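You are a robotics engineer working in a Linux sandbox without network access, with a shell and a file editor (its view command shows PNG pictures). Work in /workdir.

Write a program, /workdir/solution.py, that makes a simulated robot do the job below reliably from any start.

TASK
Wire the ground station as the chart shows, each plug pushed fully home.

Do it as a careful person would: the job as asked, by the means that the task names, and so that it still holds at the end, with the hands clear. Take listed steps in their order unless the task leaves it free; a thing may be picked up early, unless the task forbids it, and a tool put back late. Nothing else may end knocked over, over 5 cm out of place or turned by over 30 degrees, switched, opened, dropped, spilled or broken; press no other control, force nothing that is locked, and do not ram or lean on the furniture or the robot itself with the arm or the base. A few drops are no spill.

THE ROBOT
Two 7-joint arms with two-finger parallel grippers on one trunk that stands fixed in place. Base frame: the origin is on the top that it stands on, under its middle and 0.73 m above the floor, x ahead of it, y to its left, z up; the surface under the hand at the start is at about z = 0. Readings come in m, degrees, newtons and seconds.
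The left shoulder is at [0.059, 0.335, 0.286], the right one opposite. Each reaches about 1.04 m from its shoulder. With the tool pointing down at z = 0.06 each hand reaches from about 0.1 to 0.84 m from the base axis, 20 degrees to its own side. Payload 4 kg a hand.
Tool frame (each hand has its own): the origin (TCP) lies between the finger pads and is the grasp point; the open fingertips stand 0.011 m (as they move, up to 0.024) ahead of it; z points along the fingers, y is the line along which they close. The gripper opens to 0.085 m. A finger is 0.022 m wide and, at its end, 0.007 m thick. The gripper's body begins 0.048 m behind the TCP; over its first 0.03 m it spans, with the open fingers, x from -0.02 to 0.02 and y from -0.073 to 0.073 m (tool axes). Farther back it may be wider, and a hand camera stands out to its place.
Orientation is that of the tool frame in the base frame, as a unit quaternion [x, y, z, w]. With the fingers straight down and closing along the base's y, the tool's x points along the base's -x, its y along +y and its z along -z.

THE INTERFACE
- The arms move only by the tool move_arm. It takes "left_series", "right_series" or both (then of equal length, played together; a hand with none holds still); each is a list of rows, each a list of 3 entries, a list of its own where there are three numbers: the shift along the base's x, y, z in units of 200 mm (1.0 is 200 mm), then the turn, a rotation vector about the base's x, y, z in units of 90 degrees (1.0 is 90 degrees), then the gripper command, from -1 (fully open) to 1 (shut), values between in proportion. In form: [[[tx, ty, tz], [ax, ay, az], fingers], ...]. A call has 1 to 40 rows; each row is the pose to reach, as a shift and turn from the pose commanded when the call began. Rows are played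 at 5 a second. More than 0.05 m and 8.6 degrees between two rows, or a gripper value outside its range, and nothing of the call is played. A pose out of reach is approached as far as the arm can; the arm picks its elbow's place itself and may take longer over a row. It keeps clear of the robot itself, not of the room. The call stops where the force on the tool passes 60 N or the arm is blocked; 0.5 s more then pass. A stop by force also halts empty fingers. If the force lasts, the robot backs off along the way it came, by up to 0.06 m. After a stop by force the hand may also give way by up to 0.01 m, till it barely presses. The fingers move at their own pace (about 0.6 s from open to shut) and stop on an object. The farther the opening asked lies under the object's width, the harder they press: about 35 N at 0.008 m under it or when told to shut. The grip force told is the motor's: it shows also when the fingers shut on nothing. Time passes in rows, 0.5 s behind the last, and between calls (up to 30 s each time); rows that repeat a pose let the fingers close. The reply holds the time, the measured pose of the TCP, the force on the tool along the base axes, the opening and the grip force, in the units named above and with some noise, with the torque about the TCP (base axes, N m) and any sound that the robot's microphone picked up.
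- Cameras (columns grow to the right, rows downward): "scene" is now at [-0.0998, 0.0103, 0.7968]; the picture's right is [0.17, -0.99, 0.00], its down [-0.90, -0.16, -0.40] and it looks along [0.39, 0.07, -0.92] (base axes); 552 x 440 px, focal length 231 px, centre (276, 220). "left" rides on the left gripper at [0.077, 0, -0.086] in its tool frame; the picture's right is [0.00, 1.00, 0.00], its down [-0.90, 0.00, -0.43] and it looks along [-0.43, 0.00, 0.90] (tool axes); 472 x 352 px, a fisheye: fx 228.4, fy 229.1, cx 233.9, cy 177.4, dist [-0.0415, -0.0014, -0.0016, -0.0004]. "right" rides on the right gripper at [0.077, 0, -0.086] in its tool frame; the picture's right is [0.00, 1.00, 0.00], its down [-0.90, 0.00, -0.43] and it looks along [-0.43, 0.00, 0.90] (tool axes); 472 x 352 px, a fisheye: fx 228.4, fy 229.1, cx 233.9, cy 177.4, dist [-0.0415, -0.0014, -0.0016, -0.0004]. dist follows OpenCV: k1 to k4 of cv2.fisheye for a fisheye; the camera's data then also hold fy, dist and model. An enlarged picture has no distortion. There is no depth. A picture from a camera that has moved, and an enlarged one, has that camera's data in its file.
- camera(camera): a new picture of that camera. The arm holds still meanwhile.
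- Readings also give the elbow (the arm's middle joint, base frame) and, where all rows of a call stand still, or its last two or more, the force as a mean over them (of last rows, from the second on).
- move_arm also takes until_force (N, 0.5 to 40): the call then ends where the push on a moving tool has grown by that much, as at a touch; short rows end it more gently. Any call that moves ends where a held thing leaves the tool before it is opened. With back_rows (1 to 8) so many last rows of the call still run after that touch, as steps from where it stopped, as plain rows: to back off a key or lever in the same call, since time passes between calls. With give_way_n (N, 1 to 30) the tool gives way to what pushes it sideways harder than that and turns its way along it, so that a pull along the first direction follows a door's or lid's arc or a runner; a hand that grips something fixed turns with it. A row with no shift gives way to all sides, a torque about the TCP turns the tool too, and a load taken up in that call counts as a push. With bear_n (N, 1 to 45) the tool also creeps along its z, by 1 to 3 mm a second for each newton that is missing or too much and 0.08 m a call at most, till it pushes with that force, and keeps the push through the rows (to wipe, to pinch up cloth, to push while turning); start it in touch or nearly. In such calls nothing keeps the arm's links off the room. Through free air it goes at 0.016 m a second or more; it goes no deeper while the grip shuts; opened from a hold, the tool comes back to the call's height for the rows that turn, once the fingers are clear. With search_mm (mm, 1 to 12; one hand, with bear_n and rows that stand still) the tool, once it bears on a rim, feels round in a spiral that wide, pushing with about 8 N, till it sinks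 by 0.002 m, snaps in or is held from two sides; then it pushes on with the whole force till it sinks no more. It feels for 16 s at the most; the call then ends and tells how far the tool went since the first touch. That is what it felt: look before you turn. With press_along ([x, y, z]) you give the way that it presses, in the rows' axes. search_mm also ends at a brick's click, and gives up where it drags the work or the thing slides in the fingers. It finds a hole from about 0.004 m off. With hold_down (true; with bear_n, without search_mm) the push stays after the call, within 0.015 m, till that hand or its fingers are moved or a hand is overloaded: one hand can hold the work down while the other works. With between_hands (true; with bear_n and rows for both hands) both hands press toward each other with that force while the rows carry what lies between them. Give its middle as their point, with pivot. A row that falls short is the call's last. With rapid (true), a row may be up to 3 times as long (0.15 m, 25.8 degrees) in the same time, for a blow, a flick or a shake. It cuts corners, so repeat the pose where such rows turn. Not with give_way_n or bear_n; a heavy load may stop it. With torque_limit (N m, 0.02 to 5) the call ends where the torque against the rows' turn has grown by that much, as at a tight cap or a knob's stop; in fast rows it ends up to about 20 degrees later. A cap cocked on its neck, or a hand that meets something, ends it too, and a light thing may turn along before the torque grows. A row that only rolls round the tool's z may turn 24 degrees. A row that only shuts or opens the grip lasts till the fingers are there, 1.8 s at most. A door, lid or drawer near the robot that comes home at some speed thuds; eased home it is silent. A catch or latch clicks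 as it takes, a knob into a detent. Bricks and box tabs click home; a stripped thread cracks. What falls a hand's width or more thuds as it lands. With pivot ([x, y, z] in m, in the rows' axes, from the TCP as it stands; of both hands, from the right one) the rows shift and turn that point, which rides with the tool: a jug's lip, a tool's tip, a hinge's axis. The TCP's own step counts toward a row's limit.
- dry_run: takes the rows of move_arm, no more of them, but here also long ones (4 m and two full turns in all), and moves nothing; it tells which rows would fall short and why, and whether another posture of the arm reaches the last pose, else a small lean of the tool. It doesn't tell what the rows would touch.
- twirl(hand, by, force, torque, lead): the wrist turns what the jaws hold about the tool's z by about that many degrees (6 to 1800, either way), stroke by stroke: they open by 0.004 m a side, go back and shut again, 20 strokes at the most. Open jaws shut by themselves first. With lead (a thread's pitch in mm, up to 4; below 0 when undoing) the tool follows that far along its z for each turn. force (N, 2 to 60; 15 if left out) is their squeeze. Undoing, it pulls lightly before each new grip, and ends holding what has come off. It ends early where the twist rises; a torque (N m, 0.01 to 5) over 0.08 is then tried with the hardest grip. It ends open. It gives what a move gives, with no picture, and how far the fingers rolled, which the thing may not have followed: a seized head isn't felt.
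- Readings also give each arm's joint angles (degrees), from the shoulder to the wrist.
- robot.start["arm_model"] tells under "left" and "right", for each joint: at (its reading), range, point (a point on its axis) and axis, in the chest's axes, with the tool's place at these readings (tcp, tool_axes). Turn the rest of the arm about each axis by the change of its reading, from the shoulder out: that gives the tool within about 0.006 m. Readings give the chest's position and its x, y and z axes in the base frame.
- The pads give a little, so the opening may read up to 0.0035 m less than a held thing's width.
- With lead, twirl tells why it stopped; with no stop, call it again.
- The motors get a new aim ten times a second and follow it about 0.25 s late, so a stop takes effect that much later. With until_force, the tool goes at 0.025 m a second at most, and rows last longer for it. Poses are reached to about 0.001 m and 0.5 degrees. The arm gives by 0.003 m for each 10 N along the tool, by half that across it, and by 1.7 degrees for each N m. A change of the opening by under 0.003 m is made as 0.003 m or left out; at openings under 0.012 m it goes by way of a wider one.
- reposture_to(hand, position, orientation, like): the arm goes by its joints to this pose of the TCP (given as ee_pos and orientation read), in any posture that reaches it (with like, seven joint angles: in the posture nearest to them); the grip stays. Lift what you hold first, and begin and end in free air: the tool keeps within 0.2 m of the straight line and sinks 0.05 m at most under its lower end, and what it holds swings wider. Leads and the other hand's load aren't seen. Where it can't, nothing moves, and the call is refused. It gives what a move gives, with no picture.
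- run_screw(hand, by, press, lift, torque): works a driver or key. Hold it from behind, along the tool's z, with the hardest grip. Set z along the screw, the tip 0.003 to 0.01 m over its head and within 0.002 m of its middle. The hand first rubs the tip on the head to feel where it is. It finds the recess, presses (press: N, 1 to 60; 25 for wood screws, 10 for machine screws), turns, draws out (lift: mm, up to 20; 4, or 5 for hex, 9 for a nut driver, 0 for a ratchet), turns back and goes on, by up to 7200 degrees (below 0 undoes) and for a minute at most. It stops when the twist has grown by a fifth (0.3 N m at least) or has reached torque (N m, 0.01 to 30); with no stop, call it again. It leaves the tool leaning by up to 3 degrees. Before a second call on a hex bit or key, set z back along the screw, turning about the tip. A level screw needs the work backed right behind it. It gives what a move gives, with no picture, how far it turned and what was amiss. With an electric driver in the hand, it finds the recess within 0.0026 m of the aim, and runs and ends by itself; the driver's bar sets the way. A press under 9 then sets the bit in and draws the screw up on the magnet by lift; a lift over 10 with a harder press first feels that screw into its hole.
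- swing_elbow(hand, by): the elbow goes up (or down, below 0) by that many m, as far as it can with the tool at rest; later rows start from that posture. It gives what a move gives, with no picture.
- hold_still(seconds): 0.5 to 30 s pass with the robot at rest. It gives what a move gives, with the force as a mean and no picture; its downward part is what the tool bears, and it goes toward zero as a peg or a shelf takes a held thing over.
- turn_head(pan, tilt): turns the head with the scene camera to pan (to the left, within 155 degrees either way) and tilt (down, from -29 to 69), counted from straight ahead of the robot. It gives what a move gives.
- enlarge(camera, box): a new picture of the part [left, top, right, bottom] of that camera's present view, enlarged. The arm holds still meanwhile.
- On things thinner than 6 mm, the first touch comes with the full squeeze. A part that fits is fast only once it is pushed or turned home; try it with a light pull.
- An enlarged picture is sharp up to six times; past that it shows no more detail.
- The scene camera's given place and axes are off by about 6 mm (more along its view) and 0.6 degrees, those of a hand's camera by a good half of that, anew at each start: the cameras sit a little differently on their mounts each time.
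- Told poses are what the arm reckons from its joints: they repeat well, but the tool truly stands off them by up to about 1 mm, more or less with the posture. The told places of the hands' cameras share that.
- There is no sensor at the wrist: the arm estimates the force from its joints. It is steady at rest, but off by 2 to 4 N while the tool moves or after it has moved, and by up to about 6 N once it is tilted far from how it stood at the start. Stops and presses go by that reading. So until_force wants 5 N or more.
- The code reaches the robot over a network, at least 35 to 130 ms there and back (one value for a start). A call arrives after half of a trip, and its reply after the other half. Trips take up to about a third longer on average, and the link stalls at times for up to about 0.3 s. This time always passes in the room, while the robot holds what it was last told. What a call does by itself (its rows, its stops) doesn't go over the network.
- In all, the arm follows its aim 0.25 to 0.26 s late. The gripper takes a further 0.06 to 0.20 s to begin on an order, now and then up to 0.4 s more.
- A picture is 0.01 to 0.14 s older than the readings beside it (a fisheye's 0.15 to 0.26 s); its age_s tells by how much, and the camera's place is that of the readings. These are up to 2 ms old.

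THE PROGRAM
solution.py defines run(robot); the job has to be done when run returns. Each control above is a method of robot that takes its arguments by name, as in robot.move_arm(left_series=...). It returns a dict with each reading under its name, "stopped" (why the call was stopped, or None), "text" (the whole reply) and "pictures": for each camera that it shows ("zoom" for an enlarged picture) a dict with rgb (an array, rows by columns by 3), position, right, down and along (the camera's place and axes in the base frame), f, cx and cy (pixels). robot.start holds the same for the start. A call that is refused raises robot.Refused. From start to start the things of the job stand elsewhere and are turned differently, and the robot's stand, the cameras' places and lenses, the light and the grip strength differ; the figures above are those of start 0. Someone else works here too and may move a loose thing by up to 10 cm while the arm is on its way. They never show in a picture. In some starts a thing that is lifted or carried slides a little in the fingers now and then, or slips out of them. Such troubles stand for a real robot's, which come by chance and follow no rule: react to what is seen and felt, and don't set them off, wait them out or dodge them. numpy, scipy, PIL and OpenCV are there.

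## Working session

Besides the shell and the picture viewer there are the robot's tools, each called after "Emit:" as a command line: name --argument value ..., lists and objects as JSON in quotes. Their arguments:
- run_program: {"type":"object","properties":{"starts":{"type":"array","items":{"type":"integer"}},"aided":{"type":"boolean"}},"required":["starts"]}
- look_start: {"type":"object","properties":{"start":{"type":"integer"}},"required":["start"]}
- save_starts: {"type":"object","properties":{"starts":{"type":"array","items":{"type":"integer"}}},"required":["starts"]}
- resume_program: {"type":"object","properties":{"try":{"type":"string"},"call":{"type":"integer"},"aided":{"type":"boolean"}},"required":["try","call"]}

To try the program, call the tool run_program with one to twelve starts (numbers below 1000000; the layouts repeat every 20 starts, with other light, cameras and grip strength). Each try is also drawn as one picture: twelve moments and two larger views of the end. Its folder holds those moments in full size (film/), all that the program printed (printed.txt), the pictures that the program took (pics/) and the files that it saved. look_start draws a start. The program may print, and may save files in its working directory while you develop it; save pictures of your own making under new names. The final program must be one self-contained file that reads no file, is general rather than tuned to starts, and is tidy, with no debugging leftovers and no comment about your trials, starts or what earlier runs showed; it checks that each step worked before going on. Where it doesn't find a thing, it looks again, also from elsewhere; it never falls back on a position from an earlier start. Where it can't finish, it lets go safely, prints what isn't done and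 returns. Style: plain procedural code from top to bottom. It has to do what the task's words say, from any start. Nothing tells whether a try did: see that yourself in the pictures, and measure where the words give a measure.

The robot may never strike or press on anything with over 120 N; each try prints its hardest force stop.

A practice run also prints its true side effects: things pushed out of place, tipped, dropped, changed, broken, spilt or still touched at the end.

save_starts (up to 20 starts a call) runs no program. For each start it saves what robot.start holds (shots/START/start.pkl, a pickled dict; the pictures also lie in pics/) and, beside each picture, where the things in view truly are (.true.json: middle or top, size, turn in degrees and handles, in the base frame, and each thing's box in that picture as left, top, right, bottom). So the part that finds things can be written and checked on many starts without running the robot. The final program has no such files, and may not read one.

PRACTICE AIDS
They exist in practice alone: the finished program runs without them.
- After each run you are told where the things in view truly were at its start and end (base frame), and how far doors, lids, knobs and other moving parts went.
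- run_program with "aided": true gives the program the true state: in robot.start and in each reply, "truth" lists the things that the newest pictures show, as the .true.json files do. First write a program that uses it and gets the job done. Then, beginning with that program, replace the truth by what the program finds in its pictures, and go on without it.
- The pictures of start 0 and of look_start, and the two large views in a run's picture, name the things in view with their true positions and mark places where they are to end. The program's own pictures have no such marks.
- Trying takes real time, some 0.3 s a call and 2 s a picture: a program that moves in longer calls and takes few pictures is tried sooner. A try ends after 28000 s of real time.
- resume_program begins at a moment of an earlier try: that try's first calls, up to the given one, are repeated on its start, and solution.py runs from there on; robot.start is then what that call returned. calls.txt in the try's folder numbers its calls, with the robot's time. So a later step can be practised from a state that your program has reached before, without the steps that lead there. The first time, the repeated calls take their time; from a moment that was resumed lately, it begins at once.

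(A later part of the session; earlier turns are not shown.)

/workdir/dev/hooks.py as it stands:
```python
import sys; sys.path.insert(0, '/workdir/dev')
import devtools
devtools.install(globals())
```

```bash
cd /workdir && cat dev/build.py && sed -n 1,420p dev/core.py
```

```text
"""build.py [dev]: joins the parts into dev/core.py; 'dev' or 'final' also writes solution.py"""
import glob, sys
text = ''.join(open(f).read() for f in sorted(glob.glob('/workdir/dev/p[0-9]_*.py')))
open('/workdir/dev/core.py', 'w').write(text)
if 'final' in sys.argv: open('/workdir/solution.py', 'w').write(text)
if 'dev' in sys.argv: open('/workdir/solution.py', 'w').write(text + '\n\n' + open('/workdir/dev/hooks.py').read())
"""Wires the ground station as its chart shows.

Each lead is taken by one plug after the other. The head camera finds the station, reads the chart and
follows the cords; the hand cameras do the fine work at the plugs and at the sockets.
"""
import itertools

import cv2
import numpy as np
from scipy import ndimage
from scipy.interpolate import interp1d
from scipy.optimize import least_squares
from scipy.spatial.transform import Rotation

RED, YELLOW = 0, 1
LEAD_KINDS = ('power', 'video')
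HANDS = ('left', 'right')
UP = np.array([0.0, 0.0, 1.0])

# The robot's measures in metres.
SIDES = {'left': 1, 'right': -1}
SHOULDERS = {'left': np.array([0.059, 0.335, 0.286]), 'right': np.array([0.059, -0.335, 0.286])}
FINGERS_DOWN = Rotation.from_quat([0, 1, 0, 0])
FINGERTIP, FINGER_SIDE, WRIST_BACK = 0.0244, 0.011, 0.307
# The fingers' edges on the camera's side at an opening of 0.012: y, span in z, outward change of light; z, span in y.
FINGER_LONG_EDGES = ((0.0075, -0.011, 0.02, 1), (0.0126, -0.011, 0.01, -1), (0.0184, -0.01, 0.006, 1))
FINGER_CROSS_EDGES = ((0.0214, 0.0063, 0.012), (-0.0124, 0.008, 0.012), (0.0124, 0.013, 0.016))
FINGERS_IN_CAMERA = np.array([0.0, 0.021, 0.109])
FULL_OPENING, NARROW_OPENING = 0.085, 0.021
TRAVEL_HEIGHT, CARRY_HEIGHT, HOVER, LOOK_GAP = 0.13, 0.105, 0.055, 0.035
WRIST_MIDDLES = {False: np.radians(145), True: np.radians(-5)}

# The station's own measures in metres. Its frame: u into the socket faces, v to the left, z up.
SOCKET_V = 0.253 - np.array([0, 0.054, 0.115, 0.167, 0.219, 0.279, 0.331, 0.383, 0.4525, 0.5065])
SOCKET_COLOURS = (RED, YELLOW, YELLOW, RED, YELLOW, RED, RED, RED, YELLOW, RED)
SOCKETS = range(len(SOCKET_V))
SOCKET_Z = 0.042
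RING_RADIUS = 0.009
STATION_HALF, STATION_TOP = 0.3, 0.072

# A plug's measures, from the middle of its body along its pin, and the cord between two boots.
BODY_END, BODY_SIDE, BOOT_END = 0.013, 0.006, -0.023
PIN_LENGTHS = (0.009, 0.013)
CORD_LENGTH = 0.40
GRASP_BACK = 0.006
# Where the top of a plug changes colour: place along the pin, height over the axis, change of colour toward the pin.
PLUG_EDGES = ((-0.023, 0.002, -1), (-0.013, 0.005, 1), (0.0127, 0.0057, -1))
# The span of pitches that a held plug may seem to have while it sits level.
PITCH_DOUBT = (-0.01, 0.04)


# ---------------------------------------------------------------- geometry

def heading_vector(angle):
    return np.array([np.cos(angle), np.sin(angle), 0.0])


def left_of(angle):
    return heading_vector(angle + np.pi / 2)


def wrap(angle):
    return (angle + np.pi) % (2 * np.pi) - np.pi


def unit(vector):
    return vector / (np.linalg.norm(vector, axis=-1, keepdims=True) + 1e-12)


def to_base(station, u, v, z=0.0):
    """Station coordinates as a point of the base frame."""
    u, v, z = (np.asarray(a, float)[..., None] for a in np.broadcast_arrays(u, v, z))
    return station['origin'] + u * heading_vector(station['yaw']) + v * left_of(station['yaw']) + z * UP


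def to_station(station, points):
    """The u and v of base frame points."""
    shift = np.asarray(points)[..., :2] - station['origin'][:2]
    return np.stack([shift @ heading_vector(station['yaw'] + turn)[:2] for turn in (0, np.pi / 2)], -1)


def picture_size(picture):
    return np.array(picture['rgb'].shape[1::-1], np.float32)


def project(picture, points):
    """Pixel places of base frame points."""
    d = np.asarray(points, float) - picture['position']
    x, y, z = d @ picture['right'], d @ picture['down'], d @ picture['along']
    if picture.get('model') == 'fisheye':
        r = np.hypot(x, y) + 1e-12
        theta = np.arctan2(r, z)
        scale = theta * (1 + sum(k * theta ** (2 * i + 2) for i, k in enumerate(picture['dist']))) / r
    else:
        scale = 1 / np.maximum(z, 1e-6)
    return np.stack([picture['cx'] + picture['f'] * x * scale,
                     picture['cy'] + picture.get('fy', picture['f']) * y * scale], -1) - 0.5


def back_project(picture, pixels, point, normal):
    """Where the rays of an undistorted picture's pixels meet a plane."""
    pixels = np.asarray(pixels, float) + 0.5
    rays = ((pixels[..., :1] - picture['cx']) / picture['f'] * picture['right']
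            + (pixels[..., 1:] - picture['cy']) / picture.get('fy', picture['f']) * picture['down'] + picture['along'])
    return picture['position'] + rays * (((point - picture['position']) @ normal) / (rays @ normal))[..., None]


def resample(pictures, points):
    """The colours that the pictures show at a grid of points, and where any picture shows them."""
    out = np.zeros(points.shape, np.float32)
    best = np.zeros(points.shape[:2], np.float32)
    for picture in pictures:
        px = project(picture, points).astype(np.float32)
        inset = np.minimum(px, picture_size(picture) - 1 - px).min(-1)
        better = inset > best
        out[better] = cv2.remap(picture['rgb'].astype(np.float32), px[..., 0], px[..., 1], cv2.INTER_LINEAR)[better]
        best = np.maximum(best, inset)
    return out, best > 0


def ramp(value, low, high):
    return np.clip((value - low) / (high - low), 0, 1)


def disc(radius):
    span = np.arange(-int(radius), int(radius) + 1)
    return (np.hypot(*np.meshgrid(span, span)) <= radius).astype(np.uint8)


def colour_maps(rgb):
    """How red and how yellow each pixel is, from 0 to 1. Colours that are paled by glare count more."""
    r, g, b = (rgb[..., i].astype(np.float32) for i in range(3))
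    glare = ramp(r, 220, 250)
    warm = (r - g) / (r + g + 12)
    golden = (1 + 0.7 * glare) * (g - b) / (g + b + 12)
    red = ramp((1 + 0.7 * glare) * warm, 0.10, 0.36) * (1 - ramp(golden, 0.25, 0.45) * (1 - ramp(warm, 0.25, 0.4)))
    yellow = ramp(golden, 0.22, 0.48) * ramp(warm + 0.02 * glare, -0.07, 0.02) * (1 - ramp(warm, 0.25, 0.4))
    return np.stack([red, yellow]).astype(np.float32)


# ---------------------------------------------------------------- the station in the head camera

def ring_spots(pictures, height):
    """Base frame places and colours of small red and yellow spots, taken to lie at that height."""
    spots = []
    for picture in pictures:
        maps = colour_maps(picture['rgb'])
        for colour in (RED, YELLOW):
            mask = ndimage.binary_fill_holes(maps[colour] > 0.5).astype(np.uint8)
            mask = cv2.morphologyEx(mask, cv2.MORPH_CLOSE, np.ones((2, 2), np.uint8))
            _, _, stats, centres = cv2.connectedComponentsWithStats(mask)
            for (_, _, w, h, area), centre in zip(stats[1:], centres[1:]):
                point = back_project(picture, centre, height * UP, UP)
                pixel = (point - picture['position']) @ picture['along'] / picture['f']
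                if 3e-5 < area * pixel ** 2 < 3.2e-4 and max(w, h) * pixel < 0.026:
                    spots.append((point[0], point[1], colour))
    return np.array(spots).reshape(-1, 3)


def fit_station(points, sockets):
    """The station frame that puts those sockets nearest to the points."""
    v = SOCKET_V[sockets]
    left = unit(np.polyfit(v, points, 1)[0])
    origin = np.mean(points - v[:, None] * left, 0)
    return {'origin': np.append(origin, 0.0), 'yaw': np.arctan2(left[1], left[0]) - np.pi / 2}


def find_station(pictures):
    """Matches the row of socket rings. Gives the station frame, or None."""
    spots = ring_spots(pictures, SOCKET_Z)
    colours = np.array(SOCKET_COLOURS)
    best, best_score = None, 5.0
    for a, b in itertools.permutations(spots, 2):
        gap = np.linalg.norm(a[:2] - b[:2])
        for i, j in itertools.combinations(range(len(colours)), 2):
            span = SOCKET_V[i] - SOCKET_V[j]
            if j < i + 4 or (colours[i], colours[j]) != (a[2], b[2]) or abs(gap - span) > 0.03 * span:
                continue
            places = a[:2] + (b[:2] - a[:2]) * ((SOCKET_V[i] - SOCKET_V) / span)[:, None]
            miss = np.linalg.norm(places[:, None] - spots[:, :2], axis=2) + (colours[:, None] != spots[:, 2])
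            score = np.sum(1 - ramp(miss.min(1), 0.001, 0.007))
            seen = np.flatnonzero(miss.min(1) < 0.005)
            if score > best_score:
                station = fit_station(spots[miss.argmin(1)[seen], :2], seen)
                if station['origin'] @ heading_vector(station['yaw']) > 0:
                    best, best_score = station, score
    return best


# ---------------------------------------------------------------- the chart

def pairings(items):
    """Every way to group the items in twos."""
    if not items:
        yield []
    for k in range(1, len(items)):
        for rest in pairings(items[1:k] + items[k + 1:]):
            yield [(items[0], items[k])] + rest


def chart_plane(station, step):
    """A grid over the leaning plane behind the station in which the chart stands."""
    height, v = np.meshgrid(np.arange(0.33, 0.0, -step), np.arange(0.36, -0.36, -step), indexing='ij')
    return to_base(station, 0.085 + 0.56 * height, v, 0.83 * height)


def chart_terminals(maps):
    """The ten dots of the chart from left to right, as column and row, or None."""
    dots = []
    for colour in (RED, YELLOW):
        mask = cv2.morphologyEx((maps[colour] > 0.4).astype(np.uint8), cv2.MORPH_OPEN, disc(2.6))
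        _, _, stats, centres = cv2.connectedComponentsWithStats(mask)
        dots += [(*centre, colour) for centre, area in zip(centres[1:], stats[1:, 4]) if area < 160]
    dots = np.array(sorted(dots)).reshape(-1, 3)
    for a, b in itertools.combinations(dots, 2):
        if b[0] - a[0] > 200:
            off_line = np.abs(dots[:, 1] - np.interp(dots[:, 0], [a[0], b[0]], [a[1], b[1]]))
            row = dots[(off_line < 4) & (dots[:, 0] >= a[0]) & (dots[:, 0] <= b[0])]
            if tuple(row[:, 2]) == SOCKET_COLOURS:
                return row[:, :2]
    return None


def read_chart(pictures, station):
    """The pairs of sockets that the chart's U-shaped lines join, or None."""
    rgb = resample(pictures, chart_plane(station, 0.001))[0]
    terminals = chart_terminals(colour_maps(rgb))
    if terminals is None:
        return None
    on_paper = cv2.GaussianBlur(rgb, (0, 0), 0.8) / (cv2.medianBlur(rgb.astype(np.uint8), 21) + 1.0)
    ink = [cv2.dilate(ramp(on_paper[..., c] - on_paper[..., c + 1], 0.08, 0.2), disc(2.5)) for c in (RED, YELLOW)]
    along = unit(terminals[-1] - terminals[0])
    depths = np.arange(16, 150, 2)[:, None, None]
    share = np.linspace(0, 1, 40)[:, None]

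    def inked(colour, starts, ends):
        points = starts + (ends - starts) * share
        return ndimage.map_coordinates(ink[colour], [points[..., 1], points[..., 0]], order=1).mean(-1)

    best, best_score = None, 0.0
    for shear in np.arange(-0.12, 0.121, 0.015):
        down = np.array([-along[1], along[0]]) + shear * along
        scores = {}
        for i, j in itertools.combinations(range(len(terminals)), 2):
            colour = SOCKET_COLOURS[i]
            if SOCKET_COLOURS[j] == colour:
                a, b = terminals[i] + depths * down, terminals[j] + depths * down
                legs = np.minimum(inked(colour, terminals[i], a), inked(colour, terminals[j], b))
                overshoot = np.maximum(*(inked(colour, corner + 7 * down, corner + 15 * down) for corner in (a, b)))
                scores[i, j] = np.max(np.minimum(legs, inked(colour, a, b)) - 0.5 * overshoot)
        pairs = []
        for colour in (RED, YELLOW):
            sockets = [i for i, c in enumerate(SOCKET_COLOURS) if c == colour]
            pairs += max(pairings(sockets), key=lambda group: sum(scores[pair] for pair in group))
        score = min(scores[pair] for pair in pairs)
        if score > max(best_score, 0.6):
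            best, best_score = sorted(pairs), score
    return best


# ---------------------------------------------------------------- plugs and cords in a picture

def top_view(pictures, corner, yaw, shape, step):
    """The pictures redrawn on the table, with yaw pointing up from the far left corner's place."""
    axes = -np.array([heading_vector(yaw), left_of(yaw)])
    points = corner + step * np.moveaxis(np.indices(shape), 0, -1) @ axes
    rgb, seen = resample(pictures, points)
    maps = colour_maps(rgb)
    light = cv2.GaussianBlur(rgb.max(-1), (0, 0), 0.6)
    around = cv2.blur(light, (int(0.03 / step),) * 2)
    return {'points': points, 'axes': axes, 'step': step, 'eye': np.array(pictures[0]['position']), 'rgb': rgb,
            'seen': seen, 'maps': maps, 'dark': (1 - ramp(light / (around + 1), 0.45, 0.8)) * (1 - maps.max(0)) * seen}


def view_place(view, points):
    """Row and column at which a top view shows base frame points."""
    corner, eye = view['points'][0, 0], view['eye']
    flat = eye + (points - eye) * ((corner[2] - eye[2]) / (points[..., 2:] - eye[2]))
    return (flat - corner) @ view['axes'].T / view['step']


def view_values(view, layer, points):
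    place = view_place(view, np.asarray(points, float))
    return ndimage.map_coordinates(layer, place.reshape(-1, 2).T, order=1).reshape(place.shape[:-1])


def plug_parts(eye, points, centre, turn):
    """What the rays from the eye through the points meet: 1 the body, 2 the boot, 3 the cord, else 0."""
    origin, rays = turn.inv().apply(eye - centre), (points - eye) @ turn.as_matrix() + 1e-9
    parts, nearest = np.zeros(points.shape[:-1], int), np.full(points.shape[:-1], np.inf)
    for part, back, front, side in ((1, -BODY_END, BODY_END, 0.0056), (2, -0.018, -BODY_END, 0.0042),
                                    (2, BOOT_END, -0.018, 0.003), (3, -0.03, BOOT_END, 0.0018)):
        a, b = (np.array([back, -side, -side]) - origin) / rays, (np.array([front, side, side]) - origin) / rays
        enter, leave = np.minimum(a, b).max(-1), np.maximum(a, b).min(-1)
        hit = (enter < leave) & (enter < nearest)
        parts[hit], nearest[hit] = part, enter[hit]
    return parts


def fit_plug(view, colour, centre, headings, slack):
    """The best match of a plug's outline within slack of the centre, as a plug with its score."""
    half, spare = int(0.034 / view['step']), int(slack / view['step'])
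    place = np.round(view_place(view, centre)).astype(int)
    window = np.moveaxis(np.indices((2 * half + 1,) * 2) - half + place[:, None, None], 0, -1)
    points = view['points'][0, 0] + view['step'] * window @ view['axes']
    tint, dark = (cv2.getRectSubPix(layer.astype(np.float32), (2 * (half + spare) + 1,) * 2, place[::-1].astype(float))
                  for layer in (view['maps'][colour], view['dark']))
    best = {'score': -np.inf}
    for heading in headings:
        parts = plug_parts(view['eye'], points, centre, Rotation.from_euler('z', heading))
        body, boot, cord = ((parts == part).astype(np.float32) for part in (1, 2, 3))
        rim = cv2.dilate(body, disc(0.003 / view['step'])) * (parts == 0)
        weights = 0.75 * body / body.sum() + 0.1 * cord / cord.sum() - 0.3 * boot / boot.sum() - 0.45 * rim / rim.sum()
        scores = (cv2.matchTemplate(tint, weights.astype(np.float32), cv2.TM_CCORR)
                  + cv2.matchTemplate(dark, 0.15 * boot / boot.sum(), cv2.TM_CCORR))
        at = np.unravel_index(scores.argmax(), scores.shape)
        if scores[at] > best['score']:
            scale = (view['eye'][2] - centre[2]) / (view['eye'][2] - points[0, 0, 2])
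            best = {'score': float(scores[at]), 'colour': colour, 'heading': wrap(heading), 'socket': None,
                    'centre': centre + scale * view['step'] * (np.array(at) - spare) @ view['axes']}
    return best


def refit_plug(view, plug, turns, slack):
    """The best match within slack of a known plug, turned by one of those angles in degrees."""
    return fit_plug(view, plug['colour'], plug['centre'], plug['heading'] + np.radians(turns), slack)


def loose_plugs(view, allowed, least):
    """The plugs that lie on the allowed part of a top view, the clearest first."""
    found = []
    for colour in (RED, YELLOW):
        mask = ((view['maps'][colour] > 0.45) & allowed).astype(np.uint8)
        thickness = cv2.distanceTransform(mask, cv2.DIST_L2, 5) * view['step']
        thickness = cv2.GaussianBlur(thickness, (0, 0), 0.002 / view['step'])
        while thickness.max() > 0.0031 and len(found) < 60:
            at = np.unravel_index(thickness.argmax(), thickness.shape)
            ray = view['points'][at] - view['eye']
            centre = view['eye'] + ray * (BODY_SIDE - view['eye'][2]) / ray[2]
            plug = fit_plug(view, colour, centre, np.radians(np.arange(0, 360, 15)), 0.009)
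            if plug['score'] > least - 0.15:
                plug = refit_plug(view, plug, np.arange(-10, 11, 2), 0.003)
            found.append(plug)
            cv2.circle(thickness, (int(at[1]), int(at[0])), int(0.01 / view['step']), 0, -1)
    plugs = []
    for plug in sorted(found, key=lambda p: -p['score']):
        if plug['score'] > least and not any(overlap(plug, other) for other in plugs):
            plugs.append(plug)
    return plugs


def overlap(plug, other):
    along, across, _ = Rotation.from_euler('z', -other['heading']).apply(plug['centre'] - other['centre'])
    return plug['colour'] == other['colour'] and abs(along) < 0.021 and abs(across) < 0.009


def boot_of(plug):
    return plug['centre'] + BOOT_END * heading_vector(plug['heading'])


def cord_height(plug, distance):
    """How high a cord hangs at that distance from the plug's boot."""
    return 0.003 + (plug['centre'][2] - 0.003) * np.cos(np.pi / 2 * np.minimum(distance / 0.13, 1)) ** 2


def follow_cord(view, plug, others, step=0.006, width=350):
    """Beam search along a plug's cord. Gives cost and path to each of the others, and the best path of all."""
    own, hidden = view['maps'][plug['colour']], np.maximum(view['maps'][1 - plug['colour']], ~view['seen'])
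    layer = np.maximum(np.minimum(1.15 * cv2.GaussianBlur(own, (0, 0), 1.0), 1), 0.6 * hidden)
    bends = np.radians([-30, -22, -16, -11, -7, -4, -2, 0, 2, 4, 7, 11, 16, 22, 30])
    angle = plug['heading'] + np.pi + np.radians(np.arange(-12, 13, 6))
    paths, cost, bend = np.tile(boot_of(plug), (len(angle), 1, 1)), np.zeros(len(angle)), np.zeros(len(angle))
    joins, open_path = [(np.inf, None)] * len(others), None
    for count in range(1, int((CORD_LENGTH + 0.05) / step)):
        parent, turn = np.repeat(np.arange(len(cost)), len(bends)), np.tile(bends, len(cost))
        angle, last = angle[parent] + turn, paths[parent, -1]
        rise = cord_height(plug, count * step) - cord_height(plug, (count - 1) * step)
        ahead = np.stack([np.cos(angle), np.sin(angle), 0 * angle], -1)
        point = last + np.sqrt(step ** 2 - rise ** 2) * ahead + rise * UP
        support = view_values(view, layer, np.stack([point, (point + last) / 2])).mean(0)
        cost = cost[parent] + 2 * (1 - support) ** 2 + (turn / 0.5) ** 2 + ((turn - bend[parent]) / 0.3) ** 2
        order = np.argsort(cost)
        cells = np.round(np.column_stack([point[order, :2] / 0.0015, angle[order] / 0.09])).astype(np.int64)
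        keep = order[np.sort(np.unique(cells @ [1, 4096, 4096 ** 2], return_index=True)[1])[:width]]
        paths = np.concatenate([paths[parent[keep]], point[keep, None]], 1)
        angle, cost, bend = angle[keep], cost[keep], turn[keep]
        if count == int(CORD_LENGTH / step):
            open_path = paths[0]
        for k, other in enumerate(others):
            gap = (view_place(view, boot_of(other)) - view_place(view, paths[:, -1])) * view['step'] @ view['axes']
            along, across, _ = Rotation.from_euler('z', -other['heading']).apply(gap).T
            loose = plug['socket'] is None and other['socket'] is None
            stretch = (count * step + along - CORD_LENGTH) / (0.008 if loose else 0.016)
            total = (cost + (across / 0.003) ** 2 + (np.maximum(np.abs(along) - step / 2, 0) / 0.002) ** 2
                     + (wrap(angle - other['heading']) / 0.4) ** 2 + 4 * np.log1p(stretch ** 2 / 4)
                     + 2 * np.maximum(CORD_LENGTH / step - count, 0) ** 0.5)
            if total.min() < joins[k][0]:
                joins[k] = (total.min(), np.vstack([paths[total.argmin()], boot_of(other)]))
    return joins, open_path


# ---------------------------------------------------------------- moving the hands
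# A pose is seven numbers: the TCP's place, the heading of a held plug, and the tool's lean as a rotation vector.

def other_hand(hand):
    return HANDS[hand == HANDS[0]]


def make_pose(position, heading, lean=(0.0, 0.0, 0.0)):
    return np.concatenate([position, [heading], lean])


def shifted(pose, shift):
    return make_pose(pose[:3] + shift, pose[3], pose[4:])


def at_height(pose, height):
    return shifted(pose, (height - pose[2]) * UP)
```

```bash
cd /workdir && sed -n 420,860p dev/core.py
```

```text
def raised(pose, rise):
    return shifted(pose, rise * UP)


def turn_of(pose):
    return Rotation.from_rotvec(pose[4:]) * Rotation.from_euler('z', pose[3]) * FINGERS_DOWN


def present_pose(bot, hand):
    turn = Rotation.from_quat(bot['readings'][hand + '_orientation'])
    lean = Rotation.align_vectors([turn.apply(UP)], [-UP])[0]
    heading = (lean.inv() * turn * FINGERS_DOWN.inv()).as_rotvec()[2]
    return make_pose(bot['readings'][hand + '_ee_pos'], heading, lean.as_rotvec())


def from_shoulder(hand, pose):
    """How far the wrist at that pose lies from the shoulder's upright axis, and in which direction."""
    x, y = pose[:2] + WRIST_BACK * np.array([pose[5], -pose[4]]) - SHOULDERS[hand][:2]
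    return np.hypot(x, y), np.arctan2(y, x)


def twist_of(bot, hand, pose, middle=None):
    """A pose's heading against the arm's direction, counted outward and within the wrist's range."""
    if middle is None:
        middle = WRIST_MIDDLES[bot['flipped'][hand]]
    return middle + wrap(SIDES[hand] * (pose[3] - from_shoulder(hand, pose)[1]) - middle)


def strain(bot, hand, pose):
    """0 for a pose that the arm takes with ease, 1 or more for one that it probably can't take.

    Hard are a long or short reach, a far turn of the last joint, and a lean that stretches the wrist straight.
    """
    reach, azimuth = from_shoulder(hand, pose)
    off_middle = np.degrees(abs(twist_of(bot, hand, pose) - WRIST_MIDDLES[bot['flipped'][hand]]))
    sideways, inward = (pose[4:] @ heading_vector(azimuth + turn) for turn in (0, np.pi / 2))
    bend = np.hypot(max(2.4 * (reach - 0.205) + 3.5 * (pose[2] - 0.03) + inward, 0), sideways)
    stretched = ramp(-bend, -0.25, -0.1) * ramp(np.linalg.norm(pose[4:]), 0, 0.1)
    return 1.2 * (ramp(reach, 0.62, 0.76) + ramp(-reach, -0.28, -0.225) + ramp(off_middle, 140, 180) + stretched)


def path_through(bot, hand, poses, step):
    """Close poses from the present one through the given ones. A long way is turned as the wrist's range allows."""
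    now = present_pose(bot, hand)
    last_joint = np.radians(bot['readings'][hand + '_joint angles'][6])
    twist_now = twist_of(bot, hand, now, (0 if bot['flipped'][hand] else np.pi) - last_joint)
    path, last = [], now
    for pose in poses:
        pose = pose.copy()
        pose[3] = last[3] + wrap(pose[3] - last[3])
        far = np.linalg.norm(pose[:2] - last[:2]) > 0.08 or abs(pose[3] - last[3]) > 0.6
        if far:
            pose[3] = (now[3] + from_shoulder(hand, pose)[1] - from_shoulder(hand, now)[1]
                       + SIDES[hand] * (twist_of(bot, hand, pose) - twist_now))
        leg = np.linspace(last, pose, 100)
        outward = leg[:, :2] - SHOULDERS[hand][:2]
        reach = np.linalg.norm(outward, axis=1, keepdims=True)
        leg[:, :2] += far * unit(outward) * np.maximum(min(reach[0, 0], reach[-1, 0], 0.28) - reach, 0)
        change = np.diff(leg, axis=0, prepend=leg[:1])
        turn = np.abs(change[:, 3]) + np.linalg.norm(change[:, 4:], axis=1)
        rows = np.cumsum(np.maximum(np.linalg.norm(change[:, :3], axis=1) / step, turn / np.radians(8)) + 1e-9)
        path += list(interp1d(rows, leg, axis=0)(np.linspace(0, rows[-1], int(rows[-1]) + 2)[1:]))
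        last = pose
    return path


def rows_for(bot, hand, path):
    now = present_pose(bot, hand)
    rows, last = [], np.zeros(3)
    for pose in path:
        turn = (turn_of(pose) * turn_of(now).inv()).as_rotvec()
        same_turns = turn + 2 * np.pi * np.outer([0, -1, 1], unit(turn))
        last = same_turns[np.linalg.norm(same_turns - last, axis=1).argmin()]
        rows.append([((pose[:3] - now[:3]) / 0.2).tolist(), (last / (np.pi / 2)).tolist(), bot['fingers'][hand]])
    return rows


def command(bot, name, **arguments):
    """Calls a control that moves the robot and notes the readings. A refusal counts as a stop."""
    try:
        reply = getattr(bot['robot'], name)(**arguments)
    except bot['robot'].Refused:
        return {'stopped': 'refused'}
    bot['readings'].update(reply)
    return reply


def play(bot, hand, rows, **options):
    return command(bot, 'move_arm', **{hand + '_series': rows}, **options)


def move(bot, hand, poses, step=0.035, **options):
    """Moves the hand through the poses. Gives the last reply."""
    path = path_through(bot, hand, poses, step)
    path.append(path[-1])
    for first in range(0, len(path), 40):
        reply = play(bot, hand, rows_for(bot, hand, path[first:first + 40]), **options)
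        if reply['stopped']:
            break
    return reply


def arrive(bot, hand, poses, step=0.035, tolerance=0.0025, **options):
    """Moves through the poses in free air and tells whether the hand came to the last one."""
    for way in (poses, poses[-1:], poses[-1:]):
        if move(bot, hand, way, step, **options)['stopped']:
            return False
        now = present_pose(bot, hand)
        miss, twist = np.linalg.norm(now[:3] - poses[-1][:3]), (turn_of(now) * turn_of(poses[-1]).inv()).magnitude()
        if miss < tolerance and twist < 10 * tolerance + 0.01:
            return True
        if miss > 0.03 or twist > 0.3:
            break
    return False


def in_reach(bot, hand, poses):
    path = path_through(bot, hand, poses, 0.035)
    corners = [k for k, pose in enumerate(path) if any(np.allclose(pose[:3], given[:3]) for given in poses)]
    chosen = sorted(set(corners + list(range(0, len(path), len(path) // (40 - len(corners)) + 1))))
    try:
        reply = bot['robot'].dry_run(**{hand + '_series': rows_for(bot, hand, [path[k] for k in chosen])})
    except bot['robot'].Refused:
        return False
    return 'fall short' not in reply['text']


def still_rows(bot, hand):
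    return [[[0, 0, 0], [0, 0, 0], bot['fingers'][hand]]] * 3


def aim_fingers(bot, hand, opening):
    """Sets the opening that the next move will carry out."""
    bot['fingers'][hand] = 1 - 2 * opening / FULL_OPENING


def set_fingers(bot, hand, opening):
    """Opens or shuts the fingers on the spot and gives the opening that they reach."""
    aim_fingers(bot, hand, opening)
    play(bot, hand, still_rows(bot, hand))
    return bot['readings'][hand + '_gripper_width']


def way_over(start, pose, height=TRAVEL_HEIGHT):
    """Up, across and down to the pose."""
    return [at_height(start, max(start[2], height)), at_height(pose, max(pose[2], height)), pose]


def park_pose(bot, hand):
    """A pose out of the head camera's view of the leads and not behind the station's front."""
    for reach, azimuth in [(0.38, 42)] + [(0.30, azimuth) for azimuth in range(42, -91, -4)]:
        azimuth = SIDES[hand] * np.radians(azimuth)
        position = SHOULDERS[hand] * [1, 1, 0] + reach * heading_vector(azimuth) + 0.22 * UP
        if to_station(bot['station'], position)[0] < 0.02:
            break
    return make_pose(position, azimuth + SIDES[hand] * np.radians(20 if bot['flipped'][hand] else 60))


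def take_posture(bot, hand, flipped):
    """Brings the arm into its plain posture with the elbow up, its wrist turned over or not, high above the table."""
    for reach, turn in ((0.44, -10), (0.5, -20), (0.4, 10)):
        if is_twisted(bot, hand):
            command(bot, 'swing_elbow', hand=hand, by=0.2)
        now = present_pose(bot, hand)
        azimuth = from_shoulder(hand, park_pose(bot, hand))[1] + SIDES[hand] * np.radians(turn)
        heading = now[3] + azimuth - from_shoulder(hand, now)[1]
        pose = make_pose(SHOULDERS[hand] + reach * heading_vector(azimuth), heading)
        move(bot, hand, list(np.linspace(at_height(now, pose[2]), pose, 12)))
        if present_pose(bot, hand)[2] > pose[2] - 0.05:
            pose[3] = azimuth + SIDES[hand] * np.radians(20 if flipped else 60)
            like = [-SIDES[hand] * np.degrees(azimuth), 22, 0, 87] + ([165, -75, -20] if flipped else [0, 75, 120])
            command(bot, 'reposture_to', hand=hand, position=pose[:3].tolist(),
                    orientation=turn_of(pose).as_quat().tolist(), like=like)
            bot['flipped'][hand] = bot['readings'][hand + '_joint angles'][5] < 0
        if bot['flipped'][hand] == flipped and not is_twisted(bot, hand):
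            break


def is_twisted(bot, hand):
    joints = bot['readings'][hand + '_joint angles']
    return joints[1] < 0 or abs(joints[2]) > 100 or (joints[5] < 0) != bot['flipped'][hand]


def park(bot, hand):
    """Takes the hand out of the way and sets the elbow upright again."""
    pose, now = park_pose(bot, hand), present_pose(bot, hand)
    if np.linalg.norm(pose[:3] - now[:3]) > 0.02:
        arrive(bot, hand, way_over(now, pose), 0.04, 0.02)
        if is_twisted(bot, hand):
            take_posture(bot, hand, bot['flipped'][hand])
            arrive(bot, hand, [park_pose(bot, hand)], 0.04, 0.02)
        aside = left_of(from_shoulder(hand, pose)[1])
        if abs((bot['readings'][hand + '_elbow'] - SHOULDERS[hand]) @ aside) > 0.07:
            command(bot, 'swing_elbow', hand=hand, by=0.2)


def choose_wrist(bot, hand):
    """Turns the wrist over if its last joint would otherwise come to its end at the sockets."""
    poses = [make_pose(to_base(bot['station'], -0.04, v), bot['station']['yaw']) for v in SOCKET_V]
    flipped = min(twist_of(bot, hand, pose, 0.0) for pose in poses) < 0
    if flipped != bot['flipped'][hand]:
        take_posture(bot, hand, flipped)


# ---------------------------------------------------------------- taking pictures and setting the cameras right

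def corrected(picture, error):
    """The picture with its camera shifted and turned by that error, which is given in the camera's axes."""
    axes = np.array([picture[name] for name in ('right', 'down', 'along')], float)
    right, down, along = Rotation.from_rotvec(error[3:] @ axes).apply(axes)
    return dict(picture, position=picture['position'] + error[:3] @ axes, right=right, down=down, along=along)


def enlarged(bot, camera, box):
    picture = bot['robot'].enlarge(camera=camera, box=[int(round(edge)) for edge in box])['pictures']['zoom']
    return corrected(picture, bot['errors'][camera])


def aim_head(bot, pan, tilt=60.0):
    command(bot, 'turn_head', pan=float(pan), tilt=float(tilt))
    bot['scene'] = bot['robot'].camera(camera='scene')['pictures']['scene']


def head_pictures(bot, corners, pixel):
    """Enlarged pictures that cover the corners' surroundings with pixels of about that size."""
    scene = bot['scene']
    full = picture_size(scene)
    places = np.clip(project(scene, corners), 0, full)
    low, span = places.min(0), np.ptp(places, axis=0) + 1
    zoom = min((np.mean(corners, 0) - scene['position']) @ scene['along'] / (pixel * scene['f']), 6)
    counts = np.maximum(np.ceil(span * zoom / full - 0.15), 1).astype(int)
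    size = np.minimum(full * (span / counts / full).max() + 3, full)
    tiles = np.array(list(np.ndindex(*counts)))
    middles = np.clip(low + span * (tiles + 0.5) / counts, size / 2, full - size / 2)
    return [enlarged(bot, 'scene', np.r_[middle - size / 2, middle + size / 2]) for middle in middles]


def hand_picture(bot, hand, point, radius):
    """An enlarged picture of what lies within the radius around a point."""
    start, now = bot['robot'].start, present_pose(bot, hand)
    first = start['pictures'][hand]
    turn_back = Rotation.from_quat(start[hand + '_orientation']) * turn_of(now).inv()
    point, full = start[hand + '_ee_pos'] + turn_back.apply(point - now[:3]), picture_size(first)
    half = min(first['f'] * radius / np.linalg.norm(point - first['position']), full.min() / 2)
    middle = np.clip(project(first, point), half, full - half)
    return enlarged(bot, hand, np.r_[middle - half, middle + half])


def close_view(bot, hand, point, heading, radius):
    """A top view of the point's surroundings from the hand camera."""
    corner = point + 1.35 * radius * (heading_vector(heading) + left_of(heading))
    return top_view([hand_picture(bot, hand, point, radius)], corner, heading, (300, 300), 0.009 * radius)


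def socket_place(station, socket):
    return to_base(station, 0.0, SOCKET_V[socket], SOCKET_Z)


def ring_pose(station, socket, back):
    """A pose that far before a socket. Whatever the distance, the ring lies in one direction from the fingers."""
    return make_pose(to_base(station, -back, SOCKET_V[socket], SOCKET_Z + 0.008 + 0.4 * back), station['yaw'])


def ring_pixel(picture, station, socket, slack):
    """Where a picture shows the middle of a free socket's ring, or None."""
    step = 0.00025
    v, z = np.meshgrid(*[np.arange(-RING_RADIUS - slack, RING_RADIUS + slack, step)] * 2)
    points = to_base(station, 0.0, SOCKET_V[socket] + v, SOCKET_Z + z)
    tint = colour_maps(resample([picture], points)[0])[SOCKET_COLOURS[socket]]
    count, labels = cv2.connectedComponents(ndimage.binary_fill_holes(tint > 0.5).astype(np.uint8))
    spots = [labels == label for label in range(1, count)]
    for spot in sorted(spots, key=lambda spot: np.hypot(v[spot].mean(), z[spot].mean())):
        whole = not (spot[[0, -1]].any() or spot[:, [0, -1]].any())
        widths = np.array([np.ptp(z[spot]), np.ptp(v[spot])]) / (2 * RING_RADIUS)
        filled = spot.sum() * step ** 2 > 0.9 * widths.prod() * np.pi * RING_RADIUS ** 2
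        if whole and filled and np.all(np.abs(widths - 1) < 0.3):
            return project(picture, points[spot].mean(0))
    return None


def ring_misses(sightings, error, station):
    """By how many millimetres the rings' pictures lie off their places."""
    misses = []
    for picture, socket, pixel in sightings:
        place = socket_place(station, socket)
        scale = 1000 * np.linalg.norm(place - picture['position']) / picture['f']
        misses.append(scale * (project(corrected(picture, error), place) - pixel))
    return np.ravel(misses)


def correct_hand_camera(bot, hand):
    """Finds where a hand camera truly sits from how it shows the edges of its own fingers."""
    bot['errors'][hand] = np.zeros(6)
    set_fingers(bot, hand, 0.012)
    now, step = present_pose(bot, hand), 0.0002
    turn = turn_of(now)
    picture = hand_picture(bot, hand, now[:3] + turn.apply([FINGER_SIDE, 0, 0.002]), 0.024)
    z, y = np.meshgrid(np.arange(-0.03, 0.045, step), np.arange(-0.034, 0.034, step), indexing='ij')
    rgb, seen = resample([picture], now[:3] + np.stack([0 * y + FINGER_SIDE, y, z], -1) @ turn.as_matrix().T)
    light, inside = cv2.GaussianBlur(np.log(rgb + 12), (0, 0), 1.0), cv2.erode(seen.astype(np.uint8), disc(4))
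    steps_z = inside * np.abs(np.tanh(12 * np.gradient(light, axis=0))).mean(-1)
    steps_y = inside * np.tanh(12 * np.gradient(light, axis=1)).mean(-1)
    long_edges = np.array([(side * at, t, side * sign) for side in (1, -1)
                           for at, low, high, sign in FINGER_LONG_EDGES for t in np.linspace(low, high, 8)]).T
    cross_edges = np.array([(side * t, at, 1) for side in (1, -1)
                            for at, low, high in FINGER_CROSS_EDGES for t in np.linspace(low, high, 5)]).T
    best = np.array([1.0, 0.0, 0.0])
    for spans, counts in (((0.16, 0.012, 0.02), (17, 61, 101)), ((0.03, 0.0005, 0.0008), (31, 21, 33))):
        grid = np.meshgrid(*(b + np.linspace(-s, s, n) for b, s, n in zip(best, spans, counts)), indexing='ij')
        scale, dy, dz = (g[..., None] for g in grid)
        scores = 0
        for layer, (edge_y, edge_z, sign) in ((steps_y, long_edges), (steps_z, cross_edges)):
            places = [(scale * edge_z + dz - z[0, 0]) / step, (scale * edge_y + dy - y[0, 0]) / step]
            scores = scores + (sign * ndimage.map_coordinates(layer, places, order=1)).mean(-1)
        best = np.array([g.flat[scores.argmax()] for g in grid])
    told = turn.inv().apply(picture['position'] - now[:3])
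    shift = turn.apply([FINGER_SIDE, 0, 0] - (np.r_[FINGER_SIDE, best[1:]] - told) / best[0] - told)
    bot['errors'][hand][:3] = [shift @ picture[name] for name in ('right', 'down', 'along')]
    return scores.max() > 1.0


def sight_ring(bot, hand, station, socket):
    """Looks at a free socket's ring from afar and from near. Gives the sightings and the station moved to fit them."""
    sightings = []
    for back, slack in ((0.09, 0.04), (0.035, 0.012)):
        way = way_over(present_pose(bot, hand), ring_pose(station, socket, back), 0.09)
        if not (in_reach(bot, hand, way) and arrive(bot, hand, way)):
            break
        picture = hand_picture(bot, hand, socket_place(station, socket), slack + 0.02)
        pixel = ring_pixel(picture, station, socket, slack)
        if pixel is None:
            break
        sightings.append((picture, socket, pixel))
        miss = back_project(picture, pixel, SOCKET_Z * UP, UP) - socket_place(station, socket)
        station = dict(station, origin=station['origin'] + miss)
    return sightings, station


def settle_station(sightings, station):
    """Fits a turn of the hand camera about the fingers and the station's place. Gives that error and the station."""
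    def parts(x):
        error = np.r_[FINGERS_IN_CAMERA - Rotation.from_rotvec(x[3:]).apply(FINGERS_IN_CAMERA), x[3:]]
        return error, {'origin': station['origin'] + [x[0], x[1], 0.0], 'yaw': station['yaw'] + x[2]}

    def misfit(x):
        return np.r_[ring_misses(sightings, *parts(x)) / 0.3, x[3:] / 0.012]

    return parts(least_squares(misfit, np.zeros(6), x_scale=0.01).x)


def measure_station(bot, hand):
    """The station's place as that hand finds it from looks at three rings, or None. Sets the hand's camera by them."""
    station = next(iter(bot['stations'].values()), bot['station'])
    easy = [k for k in SOCKETS if strain(bot, hand, ring_pose(station, k, 0.07)) < 0.5][::SIDES[hand]]
    aim_fingers(bot, hand, FULL_OPENING)
    sightings = []
    for group in np.array_split(easy, 3):
        for socket in sorted(group, key=lambda k: -abs(k - np.mean(easy))):
            seen, station = sight_ring(bot, hand, station, socket)
            sightings += seen
            if len(seen) > 1:
                break
    aim_fingers(bot, hand, NARROW_OPENING)
    park(bot, hand)
    if len({socket for _, socket, _ in sightings}) < 2:
        return None
    error, station = settle_station(sightings, station)
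    bot['errors'][hand] += error
    return station if np.abs(ring_misses(sightings, error, station)).max() < 2.5 else None


def correct_sideways(bot, hand, shift):
    """Moves a hand's camera, and the station as found with it, that far toward the station's left."""
    station = bot['stations'][hand]
    bot['stations'][hand] = dict(station, origin=to_base(station, 0.0, shift))
    bot['errors'][hand][0] += shift


def pool_stations(bot):
    """Takes the middle of what the hands have found as the station, and evens out their sideways errors."""
    found = dict(bot['stations'])
    bot['station'] = {key: np.mean([station[key] for station in found.values()], 0) for key in ('origin', 'yaw')}
    for hand, station in found.items():
        correct_sideways(bot, hand, to_station(station, bot['station']['origin'])[1])


def correct_head_camera(bot):
    """Finds the head camera's error from where it shows the rings of the measured station. Tells whether they fit."""
    station, spread = bot['station'], np.array([0.006, 0.006, 0.01] + [0.01] * 3)
    bot['errors']['scene'] = np.zeros(6)
    pictures = head_pictures(bot, to_base(station, 0.0, [-0.29, -0.29, 0.29, 0.29], [0.0, 0.08, 0.0, 0.08]), 0.0007)
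    seeming = find_station(pictures) or station
    sightings = [(picture, k, ring_pixel(picture, seeming, k, 0.01)) for picture in pictures for k in SOCKETS]
    sightings = [sighting for sighting in sightings if sighting[2] is not None]
    error = least_squares(lambda x: np.r_[ring_misses(sightings, x, station) / 0.5, x / spread],
                          np.zeros(6), x_scale=spread, loss='soft_l1', f_scale=2.0).x
    bot['errors']['scene'] = error
    return len(sightings) > 3 and np.median(np.abs(ring_misses(sightings, error, station))) < 1.5


def locate_station(bot):
    """Searches for the station, if need be with the hands drawn up and the head turned elsewhere."""
    for attempt, pan in enumerate((10, 10, -40, 55)):
        if attempt == 1:
            for hand in HANDS:
                now = present_pose(bot, hand)
                reach, azimuth = from_shoulder(hand, now)
                drawn_up = shifted(at_height(now, 0.4), (0.27 - reach) * heading_vector(azimuth))
                arrive(bot, hand, [drawn_up], tolerance=0.02)
        aim_head(bot, pan)
        ahead = {'origin': np.zeros(3), 'yaw': np.radians(pan - 10)}
        corners = to_base(ahead, [0.2, 0.2, 0.8, 0.8], [-0.45, 0.5, -0.45, 0.5], SOCKET_Z)
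        station = find_station(head_pictures(bot, corners, 0.0011))
        if station is not None:
            return station
    return None


def face_leads(bot, extra_pan=0.0):
    towards = to_base(bot['station'], -0.1, 0.0) - bot['scene']['position']
    aim_head(bot, np.degrees(np.arctan2(towards[1], towards[0])) + extra_pan)


def look_at_chart(bot):
    for pixel, extra_pan in ((0.0009, 0), (0.0007, 20), (0.0007, -20)):
        face_leads(bot, extra_pan)
        corners = chart_plane(bot['station'], 0.01)[[3, 3, -3, -3], [4, -4, 4, -4]]
        pairs = read_chart(head_pictures(bot, corners, pixel), bot['station'])
        if pairs is not None:
            return pairs
    return None


# ---------------------------------------------------------------- which plugs belong together
# A lead is the list of its two plugs. Each plug has the nearer half of the cord as its path, from the boot on.
# A plug that is out of sight is guessed from the cord and has a score of 0.

def other_end(lead, plug):
    return lead[lead[0] is plug]
```

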